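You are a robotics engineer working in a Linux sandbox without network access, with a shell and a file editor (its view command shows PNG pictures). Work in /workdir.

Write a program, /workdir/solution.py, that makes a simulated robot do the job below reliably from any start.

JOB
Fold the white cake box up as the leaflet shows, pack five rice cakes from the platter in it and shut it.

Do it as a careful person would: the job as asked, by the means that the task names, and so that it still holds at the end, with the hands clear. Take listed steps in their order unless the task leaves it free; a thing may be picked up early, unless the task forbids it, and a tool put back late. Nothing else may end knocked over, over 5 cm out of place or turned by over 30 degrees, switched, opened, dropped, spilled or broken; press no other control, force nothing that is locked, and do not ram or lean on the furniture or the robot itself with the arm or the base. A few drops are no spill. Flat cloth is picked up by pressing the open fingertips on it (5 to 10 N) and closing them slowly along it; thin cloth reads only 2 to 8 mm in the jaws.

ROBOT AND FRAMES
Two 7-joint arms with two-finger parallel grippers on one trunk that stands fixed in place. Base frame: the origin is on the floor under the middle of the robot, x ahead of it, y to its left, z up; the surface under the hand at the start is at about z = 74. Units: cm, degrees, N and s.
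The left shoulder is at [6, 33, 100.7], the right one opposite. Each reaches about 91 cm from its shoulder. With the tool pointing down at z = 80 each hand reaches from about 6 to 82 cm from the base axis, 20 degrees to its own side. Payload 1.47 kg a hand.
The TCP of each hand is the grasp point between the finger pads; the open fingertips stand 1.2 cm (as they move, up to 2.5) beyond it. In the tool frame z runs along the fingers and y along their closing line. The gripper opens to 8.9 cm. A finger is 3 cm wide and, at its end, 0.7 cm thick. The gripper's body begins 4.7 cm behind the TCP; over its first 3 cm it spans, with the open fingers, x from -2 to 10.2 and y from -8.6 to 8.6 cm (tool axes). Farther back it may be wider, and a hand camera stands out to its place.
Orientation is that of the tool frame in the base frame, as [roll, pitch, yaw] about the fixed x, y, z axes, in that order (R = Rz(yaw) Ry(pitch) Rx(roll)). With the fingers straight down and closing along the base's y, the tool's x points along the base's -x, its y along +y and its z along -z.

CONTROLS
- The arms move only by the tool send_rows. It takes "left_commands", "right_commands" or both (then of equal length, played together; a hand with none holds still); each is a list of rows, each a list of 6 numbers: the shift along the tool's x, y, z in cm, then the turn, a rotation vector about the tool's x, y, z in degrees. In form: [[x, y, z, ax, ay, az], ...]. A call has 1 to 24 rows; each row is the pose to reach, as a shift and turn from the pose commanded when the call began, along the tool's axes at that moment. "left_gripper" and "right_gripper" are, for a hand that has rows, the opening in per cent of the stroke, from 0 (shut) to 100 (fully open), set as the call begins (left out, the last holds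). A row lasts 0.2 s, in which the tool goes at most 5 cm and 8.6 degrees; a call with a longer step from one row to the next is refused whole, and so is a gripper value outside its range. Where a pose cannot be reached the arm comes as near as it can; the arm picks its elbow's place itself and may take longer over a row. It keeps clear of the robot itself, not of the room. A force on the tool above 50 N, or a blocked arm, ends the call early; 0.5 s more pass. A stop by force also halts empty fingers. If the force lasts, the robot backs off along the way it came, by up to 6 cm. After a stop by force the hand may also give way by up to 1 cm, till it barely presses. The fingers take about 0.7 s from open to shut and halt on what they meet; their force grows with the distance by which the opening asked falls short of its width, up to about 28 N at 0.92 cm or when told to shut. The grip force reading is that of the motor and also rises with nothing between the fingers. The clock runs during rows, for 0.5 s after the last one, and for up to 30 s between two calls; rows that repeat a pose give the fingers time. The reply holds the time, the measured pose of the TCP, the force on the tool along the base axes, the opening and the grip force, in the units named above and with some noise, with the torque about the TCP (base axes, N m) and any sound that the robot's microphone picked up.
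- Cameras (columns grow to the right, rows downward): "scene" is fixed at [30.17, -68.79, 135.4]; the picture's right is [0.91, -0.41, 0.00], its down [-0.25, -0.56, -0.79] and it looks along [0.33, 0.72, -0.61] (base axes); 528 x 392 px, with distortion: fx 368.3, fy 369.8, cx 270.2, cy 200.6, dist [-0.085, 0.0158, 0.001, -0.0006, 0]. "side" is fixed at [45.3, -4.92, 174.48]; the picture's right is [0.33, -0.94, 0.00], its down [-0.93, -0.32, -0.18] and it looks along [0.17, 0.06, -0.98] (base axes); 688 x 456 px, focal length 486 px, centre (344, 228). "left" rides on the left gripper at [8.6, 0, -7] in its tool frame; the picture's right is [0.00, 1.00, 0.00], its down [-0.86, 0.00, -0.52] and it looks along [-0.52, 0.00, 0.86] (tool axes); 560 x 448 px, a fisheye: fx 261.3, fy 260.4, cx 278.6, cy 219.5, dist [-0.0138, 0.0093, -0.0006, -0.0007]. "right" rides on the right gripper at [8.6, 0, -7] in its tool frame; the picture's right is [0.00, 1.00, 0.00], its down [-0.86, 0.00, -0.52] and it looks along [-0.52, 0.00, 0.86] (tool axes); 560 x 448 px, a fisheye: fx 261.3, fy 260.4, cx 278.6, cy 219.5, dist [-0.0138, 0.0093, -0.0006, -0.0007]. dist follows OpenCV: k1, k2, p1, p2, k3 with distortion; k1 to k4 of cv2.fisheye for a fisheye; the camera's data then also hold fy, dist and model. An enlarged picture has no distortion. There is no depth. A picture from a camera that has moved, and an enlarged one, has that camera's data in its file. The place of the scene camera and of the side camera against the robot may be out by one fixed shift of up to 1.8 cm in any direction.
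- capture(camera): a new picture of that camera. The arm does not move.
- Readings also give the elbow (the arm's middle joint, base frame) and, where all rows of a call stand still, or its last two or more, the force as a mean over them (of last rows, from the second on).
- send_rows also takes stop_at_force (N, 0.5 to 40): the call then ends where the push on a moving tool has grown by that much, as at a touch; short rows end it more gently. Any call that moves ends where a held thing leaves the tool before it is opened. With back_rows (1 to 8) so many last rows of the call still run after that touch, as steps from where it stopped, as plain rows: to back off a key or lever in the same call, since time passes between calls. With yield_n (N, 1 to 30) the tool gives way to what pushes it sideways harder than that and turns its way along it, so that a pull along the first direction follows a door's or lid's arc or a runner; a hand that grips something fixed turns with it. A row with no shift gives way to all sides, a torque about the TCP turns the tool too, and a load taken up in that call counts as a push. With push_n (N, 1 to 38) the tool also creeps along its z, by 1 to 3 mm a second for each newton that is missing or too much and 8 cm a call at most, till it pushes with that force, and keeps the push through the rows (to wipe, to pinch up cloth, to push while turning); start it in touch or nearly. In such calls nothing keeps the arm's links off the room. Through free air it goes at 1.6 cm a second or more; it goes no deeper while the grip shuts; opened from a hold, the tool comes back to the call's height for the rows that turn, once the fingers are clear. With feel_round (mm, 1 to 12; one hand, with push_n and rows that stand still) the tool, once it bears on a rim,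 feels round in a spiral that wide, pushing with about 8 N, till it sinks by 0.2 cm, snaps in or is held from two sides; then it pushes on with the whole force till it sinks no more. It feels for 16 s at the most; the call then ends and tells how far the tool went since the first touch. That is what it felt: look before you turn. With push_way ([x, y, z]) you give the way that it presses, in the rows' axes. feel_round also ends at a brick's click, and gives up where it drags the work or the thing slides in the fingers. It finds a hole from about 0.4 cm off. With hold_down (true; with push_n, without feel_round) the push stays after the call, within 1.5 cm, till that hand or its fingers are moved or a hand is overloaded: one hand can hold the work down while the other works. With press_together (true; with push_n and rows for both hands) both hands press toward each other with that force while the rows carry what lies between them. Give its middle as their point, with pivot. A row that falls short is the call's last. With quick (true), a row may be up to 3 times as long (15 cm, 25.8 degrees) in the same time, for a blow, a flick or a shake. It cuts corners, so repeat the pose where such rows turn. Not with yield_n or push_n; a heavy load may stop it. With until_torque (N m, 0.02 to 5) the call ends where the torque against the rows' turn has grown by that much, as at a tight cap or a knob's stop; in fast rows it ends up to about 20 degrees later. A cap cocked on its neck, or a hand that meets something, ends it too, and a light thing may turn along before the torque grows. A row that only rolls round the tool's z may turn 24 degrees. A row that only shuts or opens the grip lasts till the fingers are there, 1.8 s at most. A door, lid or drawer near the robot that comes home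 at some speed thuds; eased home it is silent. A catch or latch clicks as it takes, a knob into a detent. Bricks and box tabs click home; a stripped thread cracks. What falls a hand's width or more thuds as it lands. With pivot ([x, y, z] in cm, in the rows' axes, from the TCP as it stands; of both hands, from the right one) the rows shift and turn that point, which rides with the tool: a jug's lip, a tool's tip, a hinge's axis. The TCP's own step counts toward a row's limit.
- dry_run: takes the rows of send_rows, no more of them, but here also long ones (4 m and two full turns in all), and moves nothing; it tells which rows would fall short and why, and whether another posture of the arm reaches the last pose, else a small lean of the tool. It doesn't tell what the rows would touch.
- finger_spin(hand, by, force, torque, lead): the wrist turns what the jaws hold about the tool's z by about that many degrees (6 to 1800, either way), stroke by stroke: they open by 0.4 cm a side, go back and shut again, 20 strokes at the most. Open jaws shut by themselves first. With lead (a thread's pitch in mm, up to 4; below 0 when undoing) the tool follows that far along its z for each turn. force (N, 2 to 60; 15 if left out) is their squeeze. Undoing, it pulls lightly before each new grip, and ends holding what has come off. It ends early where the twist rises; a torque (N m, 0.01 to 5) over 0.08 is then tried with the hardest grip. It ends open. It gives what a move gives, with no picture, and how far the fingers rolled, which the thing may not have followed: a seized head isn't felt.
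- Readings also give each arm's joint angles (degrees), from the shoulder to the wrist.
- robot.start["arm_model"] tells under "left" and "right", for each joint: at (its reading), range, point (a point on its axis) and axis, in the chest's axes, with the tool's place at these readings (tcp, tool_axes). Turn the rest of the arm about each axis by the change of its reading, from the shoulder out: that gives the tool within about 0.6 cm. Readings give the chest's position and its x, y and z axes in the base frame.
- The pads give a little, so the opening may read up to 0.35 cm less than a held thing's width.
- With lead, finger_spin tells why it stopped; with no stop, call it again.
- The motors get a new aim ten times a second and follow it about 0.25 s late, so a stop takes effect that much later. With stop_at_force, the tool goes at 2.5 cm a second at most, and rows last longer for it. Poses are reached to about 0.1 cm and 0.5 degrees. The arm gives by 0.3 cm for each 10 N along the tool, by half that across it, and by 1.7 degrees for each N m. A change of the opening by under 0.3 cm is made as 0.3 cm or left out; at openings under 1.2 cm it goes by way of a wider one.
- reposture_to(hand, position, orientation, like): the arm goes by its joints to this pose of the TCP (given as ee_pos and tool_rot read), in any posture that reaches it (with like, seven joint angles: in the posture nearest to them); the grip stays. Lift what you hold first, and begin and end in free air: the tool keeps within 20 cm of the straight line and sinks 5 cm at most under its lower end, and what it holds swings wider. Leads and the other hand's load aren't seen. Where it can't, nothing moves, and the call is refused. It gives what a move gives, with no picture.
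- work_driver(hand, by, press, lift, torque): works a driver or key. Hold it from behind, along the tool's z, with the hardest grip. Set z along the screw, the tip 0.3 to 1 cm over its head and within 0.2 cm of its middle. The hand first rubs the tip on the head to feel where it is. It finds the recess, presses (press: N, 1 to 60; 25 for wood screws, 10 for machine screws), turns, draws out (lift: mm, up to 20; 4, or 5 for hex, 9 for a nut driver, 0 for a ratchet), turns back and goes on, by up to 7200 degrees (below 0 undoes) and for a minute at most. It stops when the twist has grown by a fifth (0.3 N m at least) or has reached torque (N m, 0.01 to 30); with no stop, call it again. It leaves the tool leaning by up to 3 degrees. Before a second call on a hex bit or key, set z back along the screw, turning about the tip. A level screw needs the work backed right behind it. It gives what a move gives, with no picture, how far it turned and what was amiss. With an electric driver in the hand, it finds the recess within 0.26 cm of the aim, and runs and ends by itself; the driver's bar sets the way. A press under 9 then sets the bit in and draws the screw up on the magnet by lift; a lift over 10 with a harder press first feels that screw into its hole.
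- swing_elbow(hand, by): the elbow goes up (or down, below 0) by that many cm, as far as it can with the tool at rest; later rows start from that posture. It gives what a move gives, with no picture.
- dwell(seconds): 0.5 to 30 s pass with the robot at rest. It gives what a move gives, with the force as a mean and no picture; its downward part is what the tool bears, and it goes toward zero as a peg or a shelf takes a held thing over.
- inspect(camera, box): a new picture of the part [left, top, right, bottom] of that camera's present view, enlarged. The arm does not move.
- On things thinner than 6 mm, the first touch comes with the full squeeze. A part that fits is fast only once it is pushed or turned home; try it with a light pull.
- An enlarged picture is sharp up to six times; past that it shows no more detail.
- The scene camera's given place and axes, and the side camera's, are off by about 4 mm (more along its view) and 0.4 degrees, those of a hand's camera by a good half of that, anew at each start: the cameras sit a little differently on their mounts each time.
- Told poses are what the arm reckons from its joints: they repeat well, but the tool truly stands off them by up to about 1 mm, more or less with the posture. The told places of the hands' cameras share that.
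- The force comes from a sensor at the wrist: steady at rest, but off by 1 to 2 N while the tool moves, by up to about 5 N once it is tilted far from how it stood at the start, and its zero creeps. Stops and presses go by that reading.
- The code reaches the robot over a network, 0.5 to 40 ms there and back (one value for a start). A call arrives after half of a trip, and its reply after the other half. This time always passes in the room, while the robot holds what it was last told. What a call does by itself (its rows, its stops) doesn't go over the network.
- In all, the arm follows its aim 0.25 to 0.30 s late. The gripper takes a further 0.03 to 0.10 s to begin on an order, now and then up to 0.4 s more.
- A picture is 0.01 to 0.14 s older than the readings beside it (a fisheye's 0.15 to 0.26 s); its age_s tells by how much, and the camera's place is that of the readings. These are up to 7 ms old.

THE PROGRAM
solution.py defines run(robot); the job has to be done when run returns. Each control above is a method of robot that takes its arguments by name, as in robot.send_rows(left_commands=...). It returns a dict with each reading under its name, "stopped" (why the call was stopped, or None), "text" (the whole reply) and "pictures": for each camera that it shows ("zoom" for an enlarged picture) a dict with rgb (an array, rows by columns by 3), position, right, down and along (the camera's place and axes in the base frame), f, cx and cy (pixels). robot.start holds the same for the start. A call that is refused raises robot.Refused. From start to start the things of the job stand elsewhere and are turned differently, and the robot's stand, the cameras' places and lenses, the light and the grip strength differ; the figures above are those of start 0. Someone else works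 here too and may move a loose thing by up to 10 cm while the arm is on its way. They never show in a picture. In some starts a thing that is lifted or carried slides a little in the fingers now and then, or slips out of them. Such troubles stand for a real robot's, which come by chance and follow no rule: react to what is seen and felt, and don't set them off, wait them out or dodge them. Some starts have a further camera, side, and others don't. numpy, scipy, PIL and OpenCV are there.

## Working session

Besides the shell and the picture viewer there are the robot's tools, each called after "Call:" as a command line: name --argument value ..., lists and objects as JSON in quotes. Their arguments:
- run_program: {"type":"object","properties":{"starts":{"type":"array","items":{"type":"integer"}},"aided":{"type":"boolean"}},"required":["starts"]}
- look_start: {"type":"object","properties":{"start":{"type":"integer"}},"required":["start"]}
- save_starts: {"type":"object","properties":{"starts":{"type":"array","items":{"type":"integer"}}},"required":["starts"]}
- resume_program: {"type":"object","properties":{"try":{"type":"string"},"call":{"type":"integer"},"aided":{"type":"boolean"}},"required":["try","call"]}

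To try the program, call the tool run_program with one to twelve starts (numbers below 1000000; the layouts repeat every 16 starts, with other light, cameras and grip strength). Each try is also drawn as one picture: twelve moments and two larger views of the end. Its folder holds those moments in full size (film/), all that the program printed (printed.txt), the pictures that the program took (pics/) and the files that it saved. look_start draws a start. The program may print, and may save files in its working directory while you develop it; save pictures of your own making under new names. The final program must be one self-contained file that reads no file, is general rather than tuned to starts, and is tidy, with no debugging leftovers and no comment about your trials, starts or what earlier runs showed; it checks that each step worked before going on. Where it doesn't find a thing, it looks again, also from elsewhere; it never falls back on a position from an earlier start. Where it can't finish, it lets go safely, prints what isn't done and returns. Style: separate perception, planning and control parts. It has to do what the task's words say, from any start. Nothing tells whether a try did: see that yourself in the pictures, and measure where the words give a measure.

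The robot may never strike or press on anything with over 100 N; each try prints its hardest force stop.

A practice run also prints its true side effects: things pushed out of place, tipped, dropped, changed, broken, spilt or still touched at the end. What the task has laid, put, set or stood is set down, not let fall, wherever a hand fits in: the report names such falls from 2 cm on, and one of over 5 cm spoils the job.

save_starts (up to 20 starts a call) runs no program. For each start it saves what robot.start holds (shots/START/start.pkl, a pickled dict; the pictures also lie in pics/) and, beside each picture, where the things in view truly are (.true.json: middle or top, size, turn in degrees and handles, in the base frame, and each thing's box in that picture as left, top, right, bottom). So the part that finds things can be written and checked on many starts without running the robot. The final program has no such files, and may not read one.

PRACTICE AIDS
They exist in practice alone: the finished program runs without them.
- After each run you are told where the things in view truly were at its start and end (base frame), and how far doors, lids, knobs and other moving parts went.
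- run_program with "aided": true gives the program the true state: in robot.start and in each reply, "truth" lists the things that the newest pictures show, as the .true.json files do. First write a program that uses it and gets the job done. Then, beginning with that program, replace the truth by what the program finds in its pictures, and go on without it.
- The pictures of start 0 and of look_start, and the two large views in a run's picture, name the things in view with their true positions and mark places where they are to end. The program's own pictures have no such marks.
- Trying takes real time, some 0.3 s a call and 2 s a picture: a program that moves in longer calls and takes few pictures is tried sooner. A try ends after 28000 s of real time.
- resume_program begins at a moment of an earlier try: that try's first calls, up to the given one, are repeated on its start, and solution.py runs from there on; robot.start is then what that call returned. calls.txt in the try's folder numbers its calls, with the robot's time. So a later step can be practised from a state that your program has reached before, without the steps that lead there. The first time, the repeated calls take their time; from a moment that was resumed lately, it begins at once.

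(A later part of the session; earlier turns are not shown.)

```bash
cd /workdir; sed -n 231,480p src/50_job.py; cat dev/dbg.py dev/build.py dev/sum.sh
```

```text
    def roll_front(self):
        self.bring_to(FOLDING_PLACE)
        team = self.planner.choose_team(self.box, [RollOver(flip) for flip in (1, -1)], (0, 5.5))
        hand, roll = team.hand, team.task
        self.engage(team, 30)
        self.unsure.add("front")
        if self.box.angles["front"] < 14:
            self.lift_edge(hand, roll, 11, 7)
            self.follow(hand, [roll.pad(roll.width + 0.8, 1.3), roll.start], 0.6)
            self.lift_edge(hand, roll, 11, 24)
            self.follow(hand, roll.curling(), 0.6)
            self.arms.wait(6)
            self.follow(hand, roll.letting_go(), 1.2)
        self.follow(hand, roll.straddling()[:1], 2, roll.STRADDLE)
        self.follow(hand, roll.straddling(), 0.7)
        for pose, opening in roll.rolling():
            self.follow(hand, [pose], 0.4, opening, turn=3)
        self.lock_front(hand, roll)
        self.disengage(hand)

    def lock_front(self, hand, roll):
        """Pinch the double wall shut, ever lower, then press its tabs into their slots."""
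        for height in (1.0, 0.45, 0.45, 0.45):
            self.follow(hand, [roll.pinch(height, 3)] * 2, 0.4, 3)
            self.follow(hand, [roll.pinch(height, 1)] * 4, 0.5, 0)
            width = self.arms.opening(hand)
            self.arms.grip(hand, 3)
            if abs(width - WALL_TOP - CARD) < 0.25:
                break
        else:
            raise Setback("the inner wall doesn't go down")
        self.expect("front", {**LOCKED_FRONT, ("side", 1): 89, ("side", -1): 89})
        self.follow(hand, [roll.on_rim(0, 1)], 1.5)
        for across in (0, 4.7, -4.7):
            self.follow(hand, [roll.on_rim(across, 1)] * 3, 1.5, 0)
            self.follow(hand, [roll.on_rim(across, -0.25)] * 2 + [roll.on_rim(across, 1)], 0.4)
            if self.arms.clicks >= 2:
                break

    def fold_wing(self, side):
        self.bring_to(CLOSING_PLACE)
        self.fold_by_edge(self.edge_team(("wing", side), TUCK, (-4.5 * side, 22)), 165, 93)

    def fold_flap(self):
        self.bring_to(CLOSING_PLACE)
        self.fold_by_edge(self.edge_team("flap", TUCK, (0, 16.5)), 116, 64)

    def lid_team(self, task):
        self.bring_to(CLOSING_PLACE)
        hand, rear, front = self.planner.choose_pair(self.box, [task(1), task(-1)], [FlapTuck(1), FlapTuck(-1)])
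        self.engage(Team(hand, rear, front.start, 0), 15)
        return hand, rear, front

    def lift_lid(self):
        hand, lift, _ = self.lid_team(FlapLift)
        self.follow(hand, [lift.raised(0)] * 3, 0.5, 0)
        self.expect("back", {"back": 16})
        self.follow(hand, [lift.raised(angle) for angle in range(5, 56, 5)], 1.2)
        self.arms.wait(6)
        self.follow(hand, [lift.raised(angle) for angle in range(50, 29, -5)], 1.2)
        self.arms.grip(hand, 3)
        self.disengage(hand)

    def raise_lid(self):
        hand, push, _ = self.lid_team(LidPush)
        self.expect("back", {"back": 44})
        self.follow(hand, push.standing_up(), 1.5)
        self.arms.wait(CREASE_TIME)
        self.follow(hand, push.standing_up()[:1:-1], 1.5)
        self.disengage(hand)

    def shut_lid(self):
        hand, push, tuck = self.lid_team(LidPush)
        helper = OTHER[hand]
        self.unsure.update(("back", "lid"))
        self.follow(hand, push.standing_up(), 1.5)
        self.follow(hand, [push.lowering(slope) for slope in (92, 80, 70, 60, 45)], 1, push.FORK)
        self.follow(helper, tuck.aside(), 2)
        self.arms.aim[helper], self.arms.holder = self.arms.pose(helper), None
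        self.follow(hand, [push.lowering(slope) for slope in (40, 35, 30, 25, 22)], 0.5)
        self.follow(helper, tuck.above_flap(22), 2)
        self.follow(helper, [tuck.tucking(22, angle) for angle in (30, 55, 70, 85, 103)], 0.5)
        slopes = (20, 18, 16, 14, 12.5)
        if not self.arms.move({hand: [self.box.pose(push.lowering(slope)) for slope in slopes],
                               helper: [self.box.pose(tuck.tucking(slope, 103)) for slope in slopes]}, stop_at_force=15):
            raise Setback("the lid is caught")
        self.follow(helper, [tuck.corner(FRONT_Y - 1.2, RIM_Z + 1.5), tuck.aside()[-1]], 0.5)
        self.feel(hand, [push.lowering(slope) for slope in (9, 6, 3, 0, -2)], 20, 0.4)
        self.box = self.box.folded({**SHUT_LID, "flap": 90, ("wing", 1): 90, ("wing", -1): 90})
        self.unsure.discard("back")
        self.arms.wait(CREASE_TIME)
        self.arms.withdraw(helper)
        self.disengage(hand)

    def is_shut(self):
        return self.stands("back", 82) and self.stands("lid", 84)

    # ---- packing

    def cakes_in(self, views):
        """All cakes that some views show."""
        cakes = []
        for view in views:
            cakes += [cake for cake in find_cakes(view, self.box, self.planner.site)
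                      if all(norm(cake - other) > 0.7 * CAKE_WIDTH for other in cakes)]
        return cakes

    def count_packed(self):
        self.look_at(self.box.origin, ["left"])
        self.inspect()
        cakes = self.cakes_in(self.views[:1])
        self.packed = [self.box.to_box(cake) for cake in cakes if self.box.holds(cake, WALL_CLEARANCE)]

    def find_loose_cake(self):
        """A cake that isn't packed, on the platter or wherever it has got to, and the cakes round it."""
        site = self.planner.site
        for look in (lambda: [self.look_at(site.platter)], lambda: self.go_to(OVERLOOK) or HANDS,
                     lambda: [self.look_at(self.box.origin)], lambda: self.go_to(LOOKOUT) or HANDS):
            views = [self.view(hand) for hand in look()]
            site.track_platter(views, self.box)
            cakes = self.cakes_in(views)
            loose = [cake for cake in cakes if not self.box.holds(cake, WALL_CLEARANCE)]
            if loose:
                cake = min(loose, key=lambda cake: cake[0])
                return cake, [other for other in cakes if other is not cake]
        raise Setback("no cake is seen")

    def take_cake(self):
        arms = self.arms
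        cake, others = self.find_loose_cake()
        hand, grip = self.planner.choose_grip(self.box, cake, others)
        self.go_to({hand: hover(grip), OTHER[hand]: LOOKOUT[OTHER[hand]]}, {hand: 6.5})
        seen = min(self.cakes_in([self.view(hand)]), key=lambda seen: norm(seen - cake), default=None)
        if seen is None or norm(seen - cake) > 2:
            raise Setback("the cake has moved")
        grip = grip.shifted(seen - cake)
        arms.move({hand: [hover(grip)]})
        if not arms.move({hand: [grip]}, 0.5, stop_at_force=4):
            raise Setback("a finger met something beside the cake")
        for opening in (4.3, 3.95, 3.62, 3.3):
            arms.grip(hand, opening)
            if opening < 3.7 and arms.squeeze(hand) > CAKE_SQUEEZE:
                break
        if arms.squeeze(hand) < LEAST_SQUEEZE:
            raise Setback("the cake isn't between the fingers")
        arms.carrier = hand

    def set_down(self, pose):
        """Lower the carried cake to a pose in the base frame, or until it stands, and let go."""
        arms, hand = self.arms, self.arms.carrier
        arms.move({hand: [pose.shifted(-0.1 * Z)]}, 0.4, stop_at_force=3)
        if arms.pose(hand).p[2] > pose.p[2] + 1.2:
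            raise Setback("the cake met something on its way down")
        arms.carrier = None
        arms.grip(hand, 5.2)
        arms.withdraw(hand, 9)

    def pack_cake(self):
        arms = self.arms
        if not arms.carrier:
            self.take_cake()
        hand = arms.carrier
        place = self.planner.cake_place(self.box, [self.box.to_base(cake) for cake in self.packed])
        goal = self.planner.choose_release(self.box, hand, place, arms.roll(hand))
        way = self.planner.carrying(hand, self.box, arms.aim[hand], self.box.pose(goal), arms.roll(hand))
        arms.move({hand: way[:1]}, 1)
        arms.move({hand: way + way[-1:]}, 2.5)
        self.confirm()
        self.set_down(self.box.pose(goal))
        self.count_packed()

    # ---- after a setback, and at the end

    def recover(self):
        arms = self.arms
        if arms.carrier and arms.squeeze(arms.carrier) < LEAST_SQUEEZE:
            arms.carrier = None
        if self.box:
            self.release()
            self.inspect()
            if self.stands("back", 25) and not self.is_shut() and not arms.carrier:
                self.count_packed()

    def stand_clear(self):
        """Put down what is held and take both hands away."""
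        arms = self.arms
        if arms.carrier:
            pose = arms.aim[arms.carrier]
            arms.move({arms.carrier: [pose.shifted(Z * (self.box.table + 3 - pose.p[2]))]}, 0.4, stop_at_force=3)
            self.set_down(arms.aim[arms.carrier])
        if self.box:
            self.release()
            self.go_to(OVERLOOK)

    def hands_clear(self):
        return all(self.arms.pose(hand).p[2] > OVERLOOK[hand].p[2] - 5 for hand in HANDS)


class Step(NamedTuple):
    name: str
    action: object
    done: object


def plan_steps(job):
    def fold(name, action, crease, least):
        return Step(name, action, partial(job.stands, crease, least))

    sides, ends = {1: "right", -1: "left"}, {-1: "front", 1: "back"}
    steps = [Step("find the blank and the platter", job.survey, lambda: job.box is not None)]
    steps += [Step(f"fold up side wall {n}", job.fold_side, lambda n=n: len(job.sides_up()) >= n) for n in (1, 2)]
    steps += [fold(f"fold in the {sides[s]} {ends[end]} ear", partial(job.fold_ear, s, end), ("ear", s, end), 75)
              for end in ends for s in sides]
    steps += [fold("roll the front wall over its ears", job.roll_front, "front", 85)]
    steps += [fold(f"fold in the {sides[s]} wing", partial(job.fold_wing, s), ("wing", s), 86) for s in sides]
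    steps += [fold("fold in the flap", job.fold_flap, "flap", 50), fold("lift the lid", job.lift_lid, "back", 9),
              fold("raise the lid", job.raise_lid, "back", 30)]
    steps += [Step(f"pack cake {n}", job.pack_cake, lambda n=n: len(job.packed) >= n) for n in range(1, CAKES + 1)]
    return steps + [Step("shut the lid", job.shut_lid, job.is_shut)]


def attempt(job, step):
    """Try a step until it is seen to be done."""
    troubled = False
    for _ in range(TRIES):
        try:
            if troubled:
                job.recover()
            troubled = False
            if not step.done():
                step.action()
            if step.done():
                return True
        except Setback as setback:
            print(f"{step.name}: {setback}")
            troubled = True
    return False


def run(robot):
    job = Job(robot)
    left = list(itertools.dropwhile(partial(attempt, job), plan_steps(job)))
    attempt(job, Step("take the hands away", job.stand_clear, job.hands_clear))
    print("Not done: " + "; ".join(step.name for step in left) if left else "The box is folded, packed and shut.")


# ---------------------------------------------------------------- development harness
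import pickle, time, base64, zlib, traceback
np.set_printoptions(suppress=True, linewidth=200, precision=2)
DBG = dict(n=0, T={}, fresh={}, looks=[], log=open('log.txt', 'w'), cakes=[])
SD = {1: 'right', -1: 'left'}
TN = {'front': 'front wall', 'top': 'wall top', 'inner': 'inner wall', 'back': 'back wall', 'lid': 'lid', 'flap': 'lid flap'}
for s_ in SD:
    TN['side', s_] = SD[s_] + ' side'; TN['wing', s_] = SD[s_] + ' lid wing'
    TN['ear', s_, 1] = SD[s_] + ' back ear'; TN['ear', s_, -1] = SD[s_] + ' front ear'
def log(*a): print(f"[{DBG['n']}]", *a, file=DBG['log'], flush=True)
def note(r):
    if r.get('truth'):
        for t in r['truth']:
            k = t['name'].replace('white cake box', '').strip() or 'box'; DBG['T'][k] = t; DBG['fresh'][k] = DBG['n']
        c = [t['centre'] for t in r['truth'] if t['name'] == 'rice cake']
        if c: DBG['cakes'] = c
def tang(): return {k: DBG['T'][v]['now'] for k, v in TN.items() if 'now' in DBG['T'].get(v, {})}
def short(k): return k if isinstance(k, str) else k[0][0] + ''.join('+-'[x < 0] for x in k[1:])
def angs(a): return ' '.join(f"{short(k)}={v:.0f}" for k, v in a.items() if abs(v) > 2)
def chg():
    a = tang(); o = DBG.get('old', {}); DBG['old'] = {k: v if abs(v - o.get(k, 0)) > 1.5 else o.get(k, 0) for k, v in a.items()}
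    return ' '.join(f"{short(k)}={v:.0f}" for k, v in a.items() if abs(v - o.get(k, 0)) > 1.5)
_call = Arms.call
def call(self, control, **kw):
    try: r = _call(self, control, **kw)
    except Setback as e: log('REFUSED', e); raise
    DBG['n'] += 1; note(r)
    ex = [l for l in r['text'].split('\n') if not l.startswith(('clock', 'left_', 'right_', 'chest', 'truth')) and 'joints allow' not in l and 'so far' not in l]
    if control in ('send_rows', 'dwell'):
        hs = [h for h in HANDS if h + '_commands' in kw or control == 'dwell']; B = JOB.box
        f = sys._getframe(1); st = []
        while f: st.append(f.f_code.co_name); f = f.f_back
        log('   ', '<'.join([x for x in st if x not in ('send', 'move', 'run', '<module>', 'follow', 'call', 'attempt')][:2]), *[f"{h[0]} p{B.to_box(self.pose(h).p) if B else ''} F{(self.force(h) @ B.axes).round(1) if B else ''} w{self.opening(h)}/{self.squeeze(h)}" for h in hs], chg(), '!! ' + ' | '.join(ex)[:200] if ex else '')
    return r
Arms.call = call
_view = View.__init__
def view_init(self, hand, picture, spheres, mount):
    _view(self, hand, picture, spheres, mount)
    B = JOB.box
    DBG['looks'].append(dict(n=DBG['n'], hand=hand, pic={k: v for k, v in picture.items() if k != 'rgb'}, spheres=spheres, mount=mount, step=DBG.get('step'),
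        place=B and B.place, table=B and B.table, angles=B and dict(B.angles), unsure=set(JOB.unsure), tbox=DBG['T'].get('box'), tang=tang(), cakes=DBG['cakes'], platter=DBG['T'].get('platter')))
View.__init__ = view_init
def err():
    t = DBG['T'].get('box'); B = JOB.box
    return '' if not t or not B else f"err {np.r_[B.place[:2] - t['centre'][:2], wrap(B.place[2] - t['yaw'])].round(1)} true {t['centre']} {t['yaw']} tilt {t['tilt']}"
_fit = fit_box
def fit_box(*a, **k):
    r = _fit(*a, **k); DBG.setdefault('fits', []).append('%.2f/%.0f' % r[1:]); return r
def wrapm(cls, name, after):
    old = getattr(cls, name)
    def new(self, *a, **k):
        r = old(self, *a, **k); after(self, r, *a, **k); return r
    setattr(cls, name, new)
wrapm(Job, 'locate', lambda s, r, *a, **k: log('  look moved %.2f' % r, *DBG.pop('fits', ''), s.box.place, err()))
_lf = likeliest_fold
def likeliest_fold(*a):
    r = _lf(*a); log('  fold', angs(r[0]), 'clear %.0f' % r[1], 'true', angs({k: v for k, v in tang().items() if k in r[0]})); return r
_fc = find_cakes
def find_cakes(v, *a):
    r = _fc(v, *a); log('  cakes', v.hand, *[c[:2].round(1) for c in r], 'err', *['%.1f' % min([norm(c[:2] - t[:2]) for t in DBG['cakes']] + [99]) for c in r]); return r
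_si = Setback.__init__
def si(self, *a):
    _si(self, *a); log('SETBACK', *a, DBG.pop('fits', ''))
Setback.__init__ = si
wrapm(Planner, 'choose_team', lambda s, r, *a: log('  team', r.hand, getattr(r.task, 'name', ''), '%.1f' % r.margin))
wrapm(Planner, 'routes', lambda s, r, *a: log('  route gap %.1f' % r[0], [(h, len(p)) for h, p in r[1]]))
import sys
def state(job): return dict(mounts=job.mounts, box=job.box and (job.box.place, job.box.table, job.box.angles), unsure=job.unsure, packed=job.packed, clicks=job.arms.clicks, aim={h: tuple(p) for h, p in job.arms.aim.items()}, site=job.planner and job.planner.site.__dict__)
def run(robot):
    global JOB
    job = JOB = Job(robot); note(robot.start); first = 0
    if RESUME:
        s = pickle.loads(zlib.decompress(base64.b64decode(RESUME))); first = s['step']; DBG['n'] = s['n']
        job.mounts, job.unsure, job.packed, job.arms.clicks = s['mounts'], s['unsure'], s['packed'], s['clicks']; job.box = Box(*s['box'])
        site = Site.__new__(Site); site.__dict__.update(s['site']); job.planner = Planner(site)
    steps = plan_steps(job)
    if 'experiment' in globals(): steps = [None] * first + [Step('experiment', partial(experiment, job), None)] + (steps[first + 1:] if globals().get('GO_ON') else [])
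    t0 = time.time(); states = {}
    try:
        for i, step in list(enumerate(steps))[first:LAST]:
            name = step.name
            DBG['step'] = i; states[i] = pickle.dumps(dict(state(job), step=i, n=DBG['n'])); log('=== step', i, name)
            if RETRY and step.done:
                if not attempt(job, step): print('FAILED', i, name); break
            else: step.action()
            log('=== done', i, err(), 'belief', angs(job.box.angles), 'true', angs(tang()), 'clicks', job.arms.clicks)
        else: states[i + 1] = pickle.dumps(dict(state(job), step=i + 1, n=DBG['n']))
        if LAST > 90: attempt(job, Step('away', job.stand_clear, job.hands_clear))
    except Exception as e:
        print('step', i, name, 'call', DBG['n'], repr(e)[:200]); log(traceback.format_exc())
    print('calls', DBG['n'], 'real %.0f s' % (time.time() - t0), 'clicks', job.arms.clicks, angs(tang()))
    pickle.dump(DBG['looks'], open('looks.pkl', 'wb')); open('states.z', 'wb').write(zlib.compress(pickle.dumps(states)))
"""build.py [final] [resume=RUN:STEP] [last=N] [retry=0] [extra=file]"""
import sys,glob,pickle,zlib,base64
a=dict((x.split('=')+[1])[:2] for x in sys.argv[1:])
s='\n\n'.join(open(f).read().rstrip('\n')+'\n' for f in sorted(glob.glob('/workdir/src/*.py')))
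if 'final' not in a:
    R=''
    if 'resume' in a:
        r,st=a['resume'].split(':'); d=glob.glob(f'/workdir/runs/{r}*')[0]
        b=pickle.loads(zlib.decompress(open(d+'/states.z','rb').read()))[int(st)]; R=base64.b64encode(zlib.compress(b)).decode()
        print('resume',d.split('/')[-1],'call',pickle.loads(b)['n'])
    s+=f"\nRESUME={R!r}\nLAST={a.get('last',99)}\nRETRY={a.get('retry',1)}\n"+open('/workdir/dev/dbg.py').read()
    if 'extra' in a: s+=open(a['extra']).read()
compile(s,'solution.py','exec'); open('/workdir/solution.py','w').write(s)
#!/bin/bash
# short summary of the last N runs
for d in $(ls -d runs/* | tail -${1:-1}); do echo "## $d"; grep -E "SETBACK|REFUSED|Error|passed its limit|=== step" $d/log.txt | cut -c1-150 | awk '/=== step/{s=$4; next} {print "st" s, $0}' | head -${2:-14}; done
```

```bash
cd /workdir; ls runs | tail -8; d=$(ls -d runs/055_start7*); ls $d; awk -F'[][]' '$2>=96 && $2<=122' $d/log.txt | cut -c1-210
```

```text
049_start7
050_start7
051_start0
052_start0
053_start0
054_start0
055_start0
055_start7
calls.txt
film
film.png
log.txt
looks.pkl
pics
printed.txt
solution.py
states.z
[96]   look moved 0.34 0.73/9 [ 47.18 -12.63 165.5 ] err [-0.  -0.4  0.5] true [47.2, -12.2, 74.1] 165.0 tilt 0
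[96]   fold s-=84 clear 56 true s-=83
[96] === done 2 err [-0.  -0.4  0.5] true [47.2, -12.2, 74.1] 165.0 tilt 0 belief s+=82 s-=84 true s+=83 s-=83 clicks 0
[96] === step 3 fold in the right front ear
[96]   team left  3.1
[96]   route gap 2.9 [('left', 43), ('right', 20)]
[97]     travel<go_to l p[11.77 -7.09 16.12] F[-0.2 -0.1  0. ] w4.16/0.1  
[98]     travel<go_to l p[ 15.   -12.3   11.49] F[-0.2 -0.4  0.4] w4.16/0.1  
[99]     travel<go_to r p[-1.56  8.84  9.53] F[-0.3 -0.1  0.2] w0.0/22.8  
[101]   look moved 0.26 0.54/61 0.54/62 0.54/62 [ 47.35 -12.69 165.97] err [ 0.1 -0.5  1. ] true [47.2, -12.2, 74.1] 165.0 tilt 0
[102]     descend<engage r p[-1.54  8.86  9.52] F[-0.3  0.   0. ] w0.0/23.0  
[103]     feel<descend r p[0.74 6.57 3.22] F[-0.3  0.   0.2] w0.0/22.9  
[104]     press<engage r p[0.64 6.52 2.37] F[ 5.5  2.9 19.2] w0.0/22.6  
[106]   look moved 0.39 0.59/33 0.59/34 0.59/34 [ 47.17 -12.55 165.13] err [-0.1 -0.4  0.1] true [47.3, -12.2, 74.1] 165.0 tilt 0
[107]     descend<engage l p[ 15.14 -12.29  11.45] F[-0.4  0.2  0.2] w4.16/0.0  
[108]     feel<descend l p[ 15.1  -12.28   4.47] F[-0.2 -0.3  0.1] w4.16/0.0  
[109]     fold_ear<_run_code l p[ 6.79 -3.55  4.51] F[ 1.9 -2.3  1.7] w4.2/0.0 s+=134 s-=78 
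[110]     fold_ear<_run_code l p[ 7.15 -3.48  4.56] F[ 1.4 -0.6  2. ] w3.64/0.1  
[111]     wait<fold_ear l p[ 7.12 -3.53  4.54] F[ 1.8 -1.7  1.6] w3.6/0.0 r p[-0.36  6.81  2.34] F[-2.   5.5 21.4] w0.0/22.4  
[112]     withdraw<disengage l p[ 7.12 -3.5  11.57] F[-0.2 -0.4  0. ] w3.6/0.1 s+=83 e+-=5 
[113]     withdraw<disengage r p[-1.33  8.39  7.76] F[-0.2 -0.1  0.1] w0.0/22.5  
[115]   look moved 2.04 0.54/31 0.54/31 0.53/33 0.53/33 [ 48.27 -13.14 160.84] err [-0.  -0.4 -0.2] true [48.3, -12.7, 74.1] 161.0 tilt 0
[115]   fold e+-=6 clear -3 true e+-=5
[115]   route gap 5.3 [('left', 16), ('right', 8)]
[116]     travel<go_to l p[  7.77 -34.56  29.53] F[-0.6 -0.2 -0.2] w3.6/0.0  
[117]     travel<go_to r p[-5.85  5.22 29.71] F[-0.3 -0.2  0.2] w0.0/22.5  
[119]   look moved 0.31 0.79/123 [ 48.35 -12.88 160.64] err [ 0.  -0.2 -0.4] true [48.3, -12.7, 74.1] 161.0 tilt 0
[119]   fold e+-=6 clear 12 true e+-=5
[119]   team left  3.2
[119]   route gap 5.5 [('left', 15), ('right', 7)]
[120]     travel<go_to l p[ 15.22 -12.21  11.45] F[-0.4 -0.1  0. ] w4.2/0.1  
[121]     travel<go_to r p[-1.53  8.95  9.53] F[-0.3 -0.2  0.3] w0.0/22.3  
```

```bash
cd /workdir; d=$(ls -d runs/055_start7*); awk -F'[][]' '$2>=500 && $2<=570' $d/log.txt | cut -c1-230; cat dev/tv.py
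```

```text
[501]   look moved 0.17 0.55/25 0.56/25 0.56/25 [ 48.05  -3.97 163.68] err [-0.1 -0.4 -0.3] true [48.1, -3.6, 74.1] 164.0 tilt 0
[502]     set_down<pack_cake l p[ 4.28 -2.72  3.35] F[-0.3 -0.4  0.6] w3.35/3.1  !! stopped in row 16 (left hand): the force on the tool changed by as much as was asked; the commanded pose now lies on the row's line, as far along 
[503]     grip<set_down l p[ 4.28 -2.72  3.35] F[-0.4 -0.3  0.3] w5.2/0.0  
[504]     withdraw<set_down l p[ 4.32 -2.7  12.35] F[-0.5 -0.5 -0.1] w5.2/0.1  
[504]   route gap 6.9 [('left', 5)]
[505]     travel<go_to l p[ 2.6  -1.49 21.03] F[-0.5 -0.4  0.3] w5.2/0.0  
[507]   look moved 0.09 0.67/75 [ 48.12  -3.94 163.64] err [ 0.  -0.3 -0.4] true [48.1, -3.6, 74.1] 164.0 tilt 0
[507]   cakes left [44.9 -0.4] [43.5 -6.7] [53.1 -2.7] [51. -9.] [59.6 25.1] err 0.3 0.2 0.2 0.2 1.1
[507] === done 16 err [ 0.  -0.3 -0.4] true [48.1, -3.6, 74.1] 164.0 tilt 0 belief front=90 top=82 inner=98 back=36 flap=63 s+=91 w+=87 e++=87 e+-=87 s-=90 w-=92 e-+=88 e--=86 true front=89 top=90 inner=89 back=36 flap=62 s+=90 w+
[507] === step 17 pack cake 5
[507]   route gap 13.5 [('left', 9)]
[508]     travel<go_to l p[  4.63 -26.41  20.96] F[-0.  -0.2  0. ] w5.2/0.1  
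[509]   cakes left [51.1 -8.7] [59.8 25.9] [53.2 -2.6] [45.  -0.2] [43.7 -6.2] err 0.2 0.2 0.1 0.1 0.4
[509]   route gap 5.9 [('left', 5)]
[510]     travel<go_to l p[ -2.76 -32.01  11.03] F[-0.3 -0.2  0.1] w6.53/0.2  
[511]   cakes left [59.8 25.9] [44.5 -5.2] err 0.2 1.6
[512]     take_cake<pack_cake l p[ -2.73 -31.89  11.19] F[-0.3 -0.1  0. ] w6.53/0.1  
[513]     take_cake<pack_cake l p[ -2.75 -31.88   4.15] F[-0.4  0.1  0.3] w6.53/0.0  
[514]     grip<take_cake l p[ -2.78 -31.99   4.16] F[-0.4 -0.2  0.2] w4.32/0.6  
[515]     grip<take_cake l p[ -2.77 -31.98   4.11] F[-0.1 -0.   0.1] w4.2/0.1  !! stopped in row 3 (left hand): the held thing left the tool; the commanded pose is now the measured one
[516]     grip<take_cake l p[ -2.76 -31.97   4.01] F[-0.2 -0.4  0.2] w4.2/0.4  
[517]     grip<take_cake l p[ -2.78 -31.98   4.11] F[-0.3  0.   0.3] w3.87/1.9  !! stopped in row 3 (left hand): the held thing left the tool; the commanded pose is now the measured one
[518]     grip<take_cake l p[ -2.78 -31.98   4.13] F[-0.3 -0.1  0.5] w3.68/2.4  
[519]     grip<take_cake l p[ -2.81 -31.97   4.14] F[0.3 0.1 2.8] w3.48/4.6  
[520]     pack_cake<_run_code l p[ -2.78 -31.92   7.38] F[-0.1 -0.3 -0.1] w3.48/4.6  
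[521]     pack_cake<_run_code l p[0.01 0.55 9.29] F[-0.2 -0.2 -0.4] w3.48/5.0  
[523]   look moved 0.23 0.61/48 [ 47.98  -4.04 163.9 ] err [-0.1 -0.4 -0.1] true [48.1, -3.6, 74.1] 164.0 tilt 0
[524]     set_down<pack_cake l p[-0.02  0.49  3.43] F[-0.   0.1  0.1] w3.48/4.7  !! stopped in row 16 (left hand): the force on the tool changed by as much as was asked; the commanded pose now lies on the row's line, as far along 
[525]     grip<set_down l p[-0.02  0.49  3.43] F[-0.3 -0.1 -0.1] w5.2/0.0  
[526]     withdraw<set_down l p[-0.02  0.53 12.45] F[-0.2 -0.1 -0.1] w5.2/0.0  
[526]   route gap 8.0 [('left', 5)]
[527]     travel<go_to l p[ 2.67 -1.47 20.95] F[-0.4  0.1  0.3] w5.2/0.1  
[529]   look moved 0.24 0.66/76 [ 48.12  -3.93 163.62] err [ 0.  -0.3 -0.4] true [48.1, -3.6, 74.1] 164.0 tilt 0
[529]   cakes left [47.9 -4.7] [43.4 -6.6] [44.9 -0.4] [53.1 -2.7] [51.  -8.9] err 0.2 0.1 0.3 0.2 0.1
[529] === done 17 err [ 0.  -0.3 -0.4] true [48.1, -3.6, 74.1] 164.0 tilt 0 belief front=90 top=82 inner=98 back=36 flap=63 s+=91 w+=87 e++=87 e+-=87 s-=90 w-=92 e-+=88 e--=87 true front=89 top=90 inner=89 back=36 flap=62 s+=90 w+
[529] === step 18 shut the lid
[529]   route gap 7.3 [('left', 7), ('right', 15)]
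[530]     travel<go_to l p[ -0.01 -11.6   14.23] F[ 0.  -0.1 -0.4] w0.0/20.2  
[531]     travel<go_to r p[-0.04 39.48  9.06] F[0.  0.  0.5] w0.0/22.7  
[533]   look moved 0.29 0.78/53 [ 48.18  -3.65 163.6 ] err [ 0.1 -0.  -0.4] true [48.1, -3.6, 74.1] 164.0 tilt 0
[534]     descend<engage l p[  0.02 -11.51  14.26] F[ 0.1 -0.3 -0.4] w0.0/20.5  
[535]     feel<descend l p[ 0.08 -8.32  7.99] F[-0.2 -0.4 -0.1] w0.0/20.3  
[536]     press<engage l p[-0.02 -8.28  7.12] F[ 6.  -1.2 16.3] w0.0/19.4  
[538]   look moved 0.04 0.68/41 [ 48.16  -3.68 163.56] err [ 0.1 -0.1 -0.4] true [48.1, -3.6, 74.1] 164.0 tilt 0
[539]     descend<engage r p[ 0.08 39.47  9.04] F[-0.1 -0.1  0.4] w0.0/22.6 front=90 
[540]     feel<descend r p[ 0.08 34.15  4.58] F[0.  0.  0.5] w0.0/22.0  
[541]     shut_lid<_run_code r p[ 0.17 14.08 18.57] F[-0.2  0.6  0.5] w0.0/22.4 lid=6 
[542]     shut_lid<_run_code r p[ 0.1  10.53 16.6 ] F[-0.3  0.6  0.5] w0.0/23.0  
[543]     shut_lid<_run_code r p[0.12 7.07 8.14] F[0.5 1.5 1.6] w8.03/0.6 back=90 lid=41 e++=90 e-+=90 
[544]     shut_lid<_run_code l p[  0.01 -15.43   7.91] F[-0.1 -0.  -0.1] w0.0/20.3 back=89 lid=29 
[545]     shut_lid<_run_code r p[0.06 5.6  7.42] F[0.4 0.8 1.2] w8.03/0.3 lid=26 
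[546]     shut_lid<_run_code l p[ -0.03 -10.07  14.54] F[-0.5 -0.2  0. ] w0.0/20.1  
[547]     shut_lid<_run_code l p[ 0.01 -8.22 10.33] F[-0.5 -2.2  2.3] w0.0/20.3 back=85 lid=30 flap=127 
[548]     shut_lid<_run_code l p[ 0.06 -8.57  7.72] F[ 0.4 -2.   0.4] w0.0/19.9 r p[-0.05  5.19  7.22] F[0.5 3.3 5.6] w8.12/1.5 back=90 lid=27 flap=125 
[549]     shut_lid<_run_code l p[  0.06 -15.46   9.45] F[-0.2  0.1 -0.3] w0.0/20.0  
[550]     feel<shut_lid r p[-0.01  4.59  6.36] F[0.1 1.  5.7] w8.16/1.5 flap=73 
[551]     wait<shut_lid l p[  0.06 -15.46   9.45] F[-0.3  0.1 -0.3] w0.0/19.9 r p[0.03 4.64 6.21] F[-0.5  1.2  3.7] w8.16/0.7 lid=35 
[552]     withdraw<shut_lid l p[ -0.01 -18.01  15.85] F[-0.1 -0.3  0. ] w0.0/20.4  
[553]     withdraw<disengage r p[ 0.12  5.18 13.08] F[0.1 0.4 0.7] w8.0/0.0 back=80 lid=28 
[555]   look moved 6.78 0.23/13 0.25/13 0.54/23 0.56/20 0.54/23 0.56/20 [ 50.07   2.79 163.79] err [ 0.1 -0.1 -0.2] true [50.0, 2.9, 74.1] 164.0 tilt 0
[555]   fold back=77 lid=31 clear 26 true back=80 lid=28
[555]   route gap -1.9 [('left', 16), ('right', 12), ('left', 8)]
[556]     travel<go_to l p[ 11.77 -18.77  25.73] F[-0.6 -0.2  0.1] w4.0/0.1  
[557]     travel<go_to r p[-6.77 44.7  25.66] F[-0.1 -0.4  0.8] w8.03/0.0 lid=19 
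[558]     travel<go_to l p[ 9.    0.07 11.36] F[-0.1  0.2  0.3] w4.0/0.1 back=46 e++=88 
[560]   look moved 0.20 0.60/39 0.58/43 0.59/42 0.58/43 0.59/42 [ 49.92   2.68 163.7 ] err [-0.1 -0.2 -0.3] true [50.0, 2.9, 74.1] 164.0 tilt 0
[561]     descend<bring_to l p[ 8.9   0.03 11.46] F[-0.   0.1 -0.1] w4.0/0.1  
[562]     feel<descend l p[ 8.95 -0.03  4.4 ] F[-0.3 -0.1 -0.1] w4.0/0.0  
[563]     bring_to<lid_team l p[8.64 0.01 4.44] F[-0.1 -0.3  0.1] w0.29/25.2  
[564]     bring_to<lid_team l p[12.07 19.48  4.45] F[-0.7  0.1  0.5] w0.29/24.8  
[565]     bring_to<lid_team l p[9.88 6.46 4.45] F[ 0.2 -0.   0.4] w0.29/25.1  
[566]     grip<bring_to l p[ 8.65 -0.01  4.45] F[-0.1 -0.2  0.3] w4.0/0.2  
[567]     withdraw<disengage l p[ 8.65  0.02 11.43] F[-0.2 -0.4 -0.2] w4.0/0.0  
[569]   look moved 0.25 0.61/40 [ 46.76  -3.03 164.96] err [-0.2 -0.2 -0. ] true [47.0, -2.8, 74.1] 165.0 tilt 0
[569]   route gap 0.7 [('left', 10), ('right', 15), ('left', 15)]
[570]     travel<go_to l p[  9.49 -25.48  25.67] F[-0.5  0.2  0.3] w0.0/22.7  
import pickle,json,sys,time,glob
for f in sorted(glob.glob('/workdir/src/[012]*.py')): exec(open(f).read())
np.set_printoptions(suppress=True,linewidth=200,precision=2)
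def spheres_of(s):
    return np.vstack([Postures(h,[Pose(np.array(s[h+'_ee_pos']),Rotation.from_euler('xyz',s[h+'_tool_rot'],degrees=True).as_matrix())],s[h+'_gripper_width']).spheres[0] for h in HANDS])
def start(i):
    s=pickle.load(open(f'/workdir/shots/{i}/start.pkl','rb')); T={}; C=[]
    for c in s['pictures']:
        for t in json.load(open(f'/workdir/shots/{i}/pics/000_{c}.true.json'))['things']:
            T[t['name']]=t
            if t['name']=='rice cake': C.append(t['centre'])
    return [View(h,s['pictures'][h],spheres_of(s),np.zeros(6)) for h in HANDS],T,np.array(C)
def draw(v,box=None,unsure=()):
    im=(v.rgb*(.6+.4*v.clear[...,None])).astype('u1')[...,::-1].copy()
    if box:
        e=Edges(v,box); w=e.match(.15)[1]/e.weights
        for p,k,q in zip(e.pixels,w,e.weights): cv2.circle(im,tuple(np.round(p*16).astype(int)),20 if q==1 else 14,(0,0,255) if k<.4 else (0,255,0) if q==1 else (255,200,0),-1,cv2.LINE_AA,4)
    return im
def sheet(ims,cols,scale=1):
    ims=ims+[ims[0]*0]*(-len(ims)%cols); M=np.vstack([np.hstack(ims[k:k+cols]) for k in range(0,len(ims),cols)])
    cv2.imwrite('/workdir/pics/m.png',cv2.resize(M,None,fx=scale,fy=scale,interpolation=cv2.INTER_AREA))
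from PIL import Image
def looks(run):
    run=str(run)
    d=glob.glob(f'/workdir/runs/{run}*')[0]; L=pickle.load(open(d+'/looks.pkl','rb'))
    fs={}
    for f in sorted(glob.glob(d+'/pics/*_left.json')+glob.glob(d+'/pics/*_right.json')):
        j=json.load(open(f)); fs.setdefault(tuple(np.round(j['position'],1)),[]).append((f,j))
    allf=[x for v in fs.values() for x in v]; used=set()
    for l in L:
        c=sorted([(round(float(norm(np.array(j['position'])-l['pic']['position'])),1),f in used,f) for f,j in allf if f.endswith(l['hand']+'.json')],key=lambda x:(x[0]>.1,x[1],x[2]))
        l['file']=c[0][2][:-4]+'png'; used.add(c[0][2]); l['run']=run
    return L
def view(l,mount=None): return View(l['hand'],{**l['pic'],'rgb':np.array(Image.open(l['file']).convert('RGB'))},l['spheres'],l['mount'] if mount is None else mount)
def belief(l): return Box(l['place'],l['table'],l['angles'])
def text(im,t): cv2.putText(im,t,(4,16),0,.55,(0,255,255),1,cv2.LINE_AA); return im

def truebox(l):
    t=l['tbox']; return Box([*t['centre'][:2],t['yaw']],l['table'],l['tang'])
def pairs(run):
    L=[l for l in looks(run) if l['place'] is not None]
    return [(a,b) for a,b in zip(L,L[1:]) if b['n']==a['n']+1 and a['hand']=='left' and b['hand']=='right']
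```

```bash
cd /workdir; ls -t dev | head -12; grep -n "def close" -A48 dev/ops2.py | cut -c1-220 | head -120
```

```text
tv.py
sum.sh
dbg.py
t4.py
t3.py
x.py
x1.py
truth.py
show.py
build.py
t2.py
t1.py
```

```bash
cd /workdir; ls start0 start0/pics; cat start0/pics/000_side.json | head -30; python3 - <<'E'
import json,glob
for t in json.load(open('/workdir/shots/0/pics/000_side.true.json'))['things']:
    print({k:v for k,v in t.items() if k not in('box',)})
E
```

```text
start0:
pics

start0/pics:
000_left.json
000_left.png
000_right.json
000_right.png
000_scene.json
000_scene.png
000_side.json
000_side.png
{"position": [45.3, -4.92, 174.48], "right": [0.329, -0.9443, 0.0], "down": [-0.9296, -0.3238, -0.1762], "along": [0.1664, 0.058, -0.9844], "f": 486.3, "cx": 344.0, "cy": 228.0, "age_s": 0.02}{'name': 'white cake box', 'centre': [65.1, -12.0, 74.1], 'size': [17.3, 16.3, 0.3], 'yaw': 126.0, 'tilt': 0, 'foot_top_z': [74.0, 74.3]}
{'name': 'rice cake', 'centre': [62.5, 15.6, 76.1], 'size': [4.4, 4.4, 2.2], 'yaw': -145.0, 'tilt': 0, 'foot_top_z': [75.0, 77.1]}
{'name': 'white cake box inside', 'top': [64.9, -12.1, 74.3], 'size': [14.6, 12.6], 'yaw': 126.0}
{'name': 'rice cake', 'centre': [70.6, 16.1, 76.1], 'size': [4.4, 4.4, 2.2], 'yaw': -78.0, 'tilt': 0, 'foot_top_z': [75.0, 77.1]}
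{'name': 'rice cake', 'centre': [59.5, 23.1, 76.1], 'size': [4.4, 4.4, 2.2], 'yaw': 148.0, 'tilt': 0, 'foot_top_z': [75.0, 77.1]}
{'name': 'rice cake', 'centre': [72.6, 24.0, 76.1], 'size': [4.4, 4.4, 2.2], 'yaw': -11.0, 'tilt': 0, 'foot_top_z': [75.0, 77.1]}
{'name': 'rice cake', 'centre': [65.8, 28.3, 76.1], 'size': [4.4, 4.4, 2.2], 'yaw': 56.0, 'tilt': 0, 'foot_top_z': [75.0, 77.1]}
{'name': 'white cake box right back ear', 'centre': [50.0, -9.3, 74.1], 'handles': [[48.6, -10.8, 74.1]], 'moves': 'turns', 'axis': [-0.59, 0.81, 0.0], 'pivot': [52.2, -7.6, 74.1], 'now': 0.0, 'shut_open': [90.0, 0.0]}
{'name': 'white cake box right lid wing', 'centre': [42.2, -16.2, 74.1], 'handles': [[40.5, -15.7, 74.1]], 'moves': 'turns', 'axis': [0.81, 0.59, 0.0], 'pivot': [43.5, -17.5, 74.1], 'now': 0.0, 'shut_open': [90.0, 0.0]}
{'name': 'white cake box back wall', 'centre': [56.5, -18.2, 74.1], 'moves': 'turns', 'axis': [-0.59, 0.81, 0.0], 'pivot': [58.4, -16.8, 74.1], 'now': -0.0, 'shut_open': [90.0, 0.0]}
{'name': 'white cake box right side', 'centre': [58.6, -3.1, 74.1], 'moves': 'turns', 'axis': [0.81, 0.59, 0.0], 'pivot': [60.0, -5.0, 74.1], 'now': -0.0, 'shut_open': [90.0, 0.0]}
{'name': 'white cake box lid', 'centre': [48.3, -24.1, 74.1], 'moves': 'turns', 'axis': [-0.59, 0.81, 0.0], 'pivot': [54.6, -19.6, 74.1], 'now': 0.0, 'shut_open': [90.0, 0.0]}
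{'name': 'platter', 'centre': [66.2, 21.4, 74.5], 'size': [23.0, 23.0, 1.0], 'yaw': -32.0, 'tilt': 0, 'foot_top_z': [74.0, 75.0]}
{'name': 'white cake box lid flap', 'centre': [40.6, -29.8, 74.1], 'handles': [[39.6, -30.5, 74.1]], 'moves': 'turns', 'axis': [-0.59, 0.81, 0.0], 'pivot': [42.2, -28.6, 74.1], 'now': 0.0, 'shut_open': [90.0, 0.0]}
{'name': 'white cake box left back ear', 'centre': [63.0, -27.1, 74.1], 'handles': [[60.8, -27.6, 74.1]], 'moves': 'turns', 'axis': [-0.59, 0.81, 0.0], 'pivot': [65.2, -25.6, 74.1], 'now': 0.0, 'shut_open': [90.0, 0.0]}
{'name': 'white cake box right front ear', 'centre': [67.3, 3.2, 74.1], 'handles': [[69.4, 4.2, 74.1]], 'moves': 'turns', 'axis': [0.59, -0.81, 0.0], 'pivot': [64.9, 1.6, 74.1], 'now': -0.0, 'shut_open': [90.0, 0.0]}
```

```bash
cd /workdir; grep -ln "tuck" dev/*.py; grep -n "tuck" dev/ops2.py dev/e1[0-7].py | cut -c1-200 | head -20
```

```text
dev/e17.py
dev/e17.py:19:    b.go(step=.5,left=[flap(22,t) for t in(30,55,70,85,103)]); b.pic(o); show(b,o,'tuck',*LD); b.shot(c=(0,0,6),rad=16)
```

View /workdir/runs/055_start7/film.png

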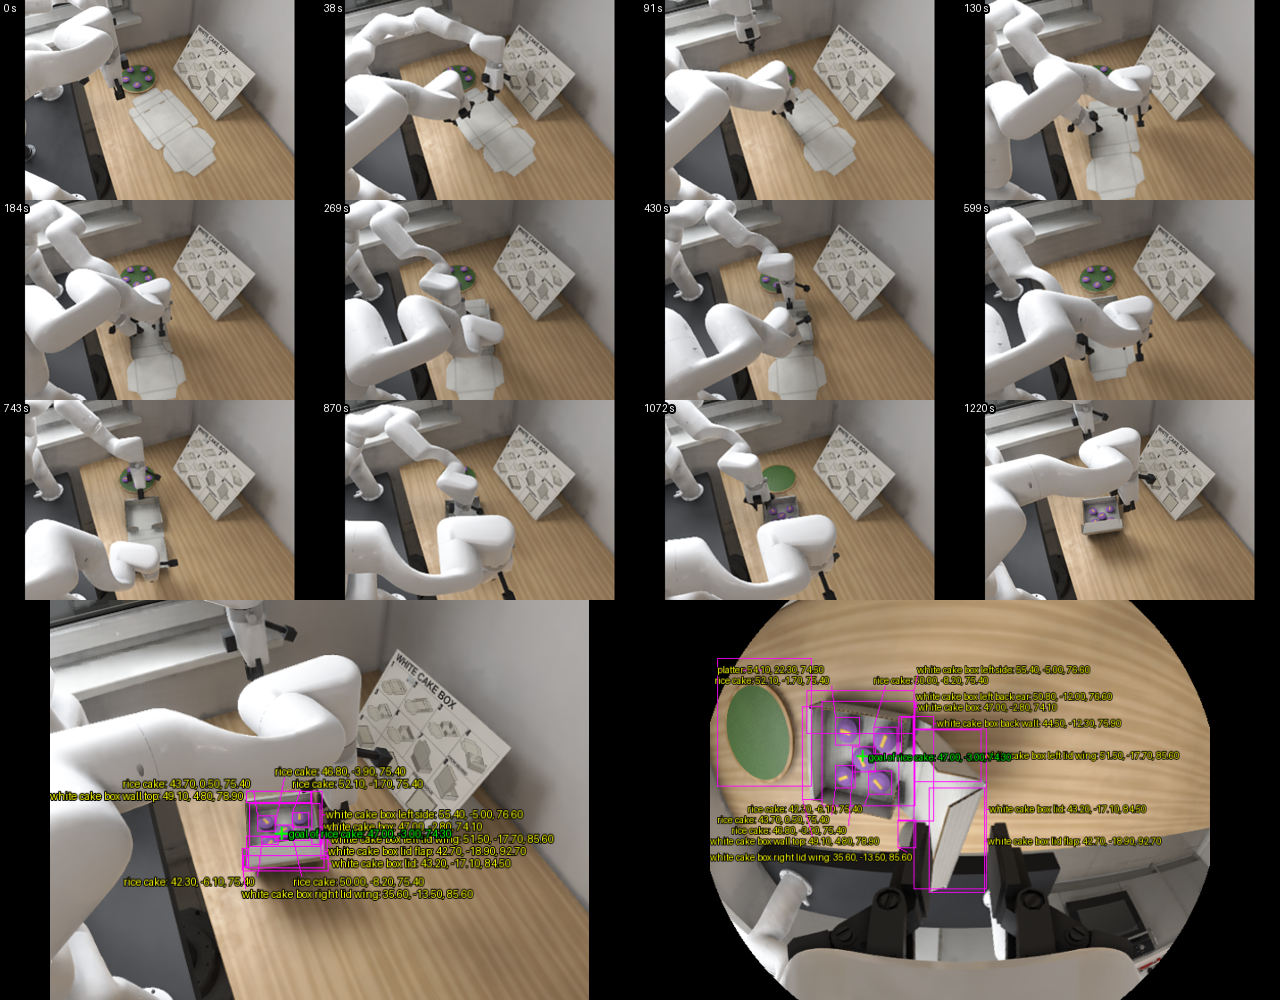

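```bash
cd /workdir; cat dev/e17.py | cut -c1-260; ls runs | tr '\n' ' '; grep -l tuck runs/*/printed.txt
```

```text
LD=('back wall','lid','lid flap','left lid wing','right lid wing')
def run(robot):
    b=Bot(robot); b.A=dict(DONE); b.pic('scene'); b.boxframe(); h,o='right','left'
    b.go(grip={o:3},left=[b.cmd[o]]*3); b.pic(o); print(b.ang(*FR)); retreat(b,o)
    RL=lean(cam(-X),-Y,27); sg=np.sign(RL[:,1]@Y); G=lambda y,z:b.tip(A(0,y,z),RL,0,dy=sg*.62)
    def U(y,z,t,w=8):
        R=lean(cam(-X),Y,t); return b.tip(A(0,y,z),R,w,dy=-np.sign(R[:,1]@Y)*w/2)
    travel(b,z=12,grip={o:0},left=G(-6.72,6.1)); press(b,o,15)
    travel(b,z=22,grip={h:0},right=U(31,4,50,0))
    b.go(step=1.5,right=[U(8.15+r*cs(a)[0],r*cs(a)[1],50,0) for a,r in((12,19.5),(20,19),(30,19),(40,19),(50,19),(60,19),(70,18.5),(80,17),(88,15))]); b.pic(h); show(b,h,'up',*LD)
    L=lambda f,s,t:U(8.15-s*cs(f)[0]+.15*cs(f)[1],4.97+s*cs(f)[1]+.15*cs(f)[0],t)
    b.go(grip={h:8},step=1,right=[L(92,10,50)]*1+[L(f,s,50) for f,s in((80,9),(70,8),(60,7.3),(45,7.1))]); b.pic(h); show(b,h,45,*LD); b.shot(c=(0,0,6),rad=16)
    b.go(left=[G(-7.5,6.6),G(-12,7)]); b.sync(o)
    def fork(f):
        s=np.interp(f,[0,15,45],[7.7,7.5,7.1]); v=A(s*cs(f)[0]+.1,1.1+s*cs(f)[1]); return L(f,s,np.degrees(np.arctan2(v[1],v[0])))
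    b.go(step=.5,right=[fork(f) for f in(40,35,30,25,22)]); b.pic(h); b.pic(o); show(b,h,22,*LD); b.shot(c=(0,0,6),rad=16)
    def flap(f,th,r=2.3):
        u=15.28*cs(f)[0]+r*cs(f-th)[0]-.15*cs(f-th)[1]; return G(8.15-u,4.97+15.28*cs(f)[1]+r*cs(f-th)[1]+.15*cs(f-th)[0])
    b.go(step=.5,left=[flap(22,t) for t in(30,55,70,85,103)]); b.pic(o); show(b,o,'tuck',*LD); b.shot(c=(0,0,6),rad=16)
    for fs in((20,18,16),(14,12.5)):
        b.go(right=[fork(f) for f in fs],left=[flap(f,103) for f in fs],stop_at_force=15); b.pic(o); show(b,o,fs,*LD); b.rep(h)
    b.go(step=.5,left=[G(-9,6.6),G(-12,8)]); b.pic(o); show(b,h,'in',*LD)
    b.go(step=.4,right=[fork(f) for f in(9,6,3,0,-2)],stop_at_force=20); b.pic(o); show(b,h,'down',*LD); wait(b,10)
    retreat(b,h); b.pic(o); b.pic(h); show(b,h,'free',*LD); park(b,h); wait(b,20); b.shot(c=(0,0,6),rad=16); print(b.n,b.ang())
002_start0 003_start0 004_start4 005_start2 006_start0 007_start2 008_start2 009_start2 010_start2 011_start2 012_start2 013_start2 014_start2 015_start2 016_start2 017_start9 018_start9 019_start9 020_start7 021_start7 022_start7 023_start7 024_start7 025_start7 026_start7 027_start7 028_start7 029_start2 030_start7 031_start7 032_start7 033_start7 034_start7 035_start7 036_start7 037_start7 038_start7 039_start7 040_start7 041_start7 042_start7 043_start7 044_start7 045_start7 046_start7 047_start7 048_start7 049_start7 050_start7 051_start0 052_start0 053_start0 054_start0 055_start0 055_start7 runs/041_start7/printed.txt
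```

```bash
cd /workdir; cat runs/041_start7/printed.txt | cut -c1-260; ls runs/041_start7 runs/055_start7/pics | head -30; ls runs/055_start7/pics | tail -20
```

```text
wall top=80 inner wall=99 front wall=90 box [46.8, -3.1, 74.1] -180.0 tilt 0
[10] up [-0.2  0.8  0.4] lid flap=66 back wall=17 lid=9 left lid wing=89 right lid wing=90 box [46.9, -3.1, 74.1] -180.0 tilt 0
[12] 45 [-0.2  1.   1.9] lid flap=66 back wall=90 lid=44 left lid wing=89 right lid wing=90 box [46.9, -3.1, 74.1] -180.0 tilt 0
[18] 22 [0.  0.1 2.3] lid flap=66 back wall=90 lid=65 left lid wing=89 right lid wing=90 box [46.9, -2.4, 74.1] -180.0 tilt 0
[21] tuck [-0.4 -2.6  0.5] lid flap=102 back wall=85 lid=72 left lid wing=89 right lid wing=90 box [46.9, -2.7, 74.1] -180.0 tilt 0
[24] (20, 18, 16) [-0.4 -2.6 -0.1] lid flap=104 back wall=86 lid=77 left lid wing=89 right lid wing=90 box [46.9, -2.8, 74.1] -180.0 tilt 0
[24]  r tcp [0.   5.39 7.07] F [-0.4  1.3  2.1] T [-0.02 -0.02  0.  ] w 8.0 0.4
[26] (14, 12.5) [-0.1 -2.4 -0.5] lid flap=104 back wall=86 lid=80 left lid wing=89 right lid wing=90 box [46.9, -2.9, 74.1] -180.0 tilt 0
[26]  r tcp [0.05 5.21 6.9 ] F [0.4 1.1 2.5] T [-0.03 -0.01  0.02] w 8.0 0.5
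[28] in [-0.3  0.6  1.8] lid flap=93 back wall=88 lid=79 left lid wing=89 right lid wing=89 box [46.9, -2.9, 74.1] -180.0 tilt 0
[30] down [-0.2  0.3  2.8] lid flap=89 back wall=90 lid=92 left lid wing=89 right lid wing=89 box [46.9, -2.9, 74.1] -180.0 tilt 0
[34] free [-0.3  0.   0.4] lid flap=88 back wall=89 lid=92 left lid wing=89 right lid wing=89 box [46.9, -2.9, 74.1] -180.0 tilt 0
37 wall top=82 inner wall=97 front wall=89 left side=89 right side=89 lid flap=88 right back ear=90 left back ear=90 back wall=89 left front ear=90 lid=92 left lid wing=89 right lid wing=89 right front ear=90 box [46.9, -2.9, 74.1] -180.0 tilt 0
runs/041_start7:
calls.txt
film
film.png
pics
printed.txt
solution.py

runs/055_start7/pics:
000_left.json
000_left.png
000_right.json
000_right.png
000_scene.json
000_scene.png
000_side.json
000_side.png
007_left.json
007_left.png
008_right.json
008_right.png
012_left.json
012_left.png
013_right.json
013_right.png
019_left.json
019_left.png
020_right.json
020_right.png
026_left.json
665_left.json
665_left.png
666_right.json
666_right.png
670_left.json
670_left.png
671_right.json
671_right.png
672_left.json
672_left.png
673_right.json
673_right.png
678_left.json
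678_left.png
679_right.json
679_right.png
683_left.json
683_left.png
684_right.json
684_right.png
```

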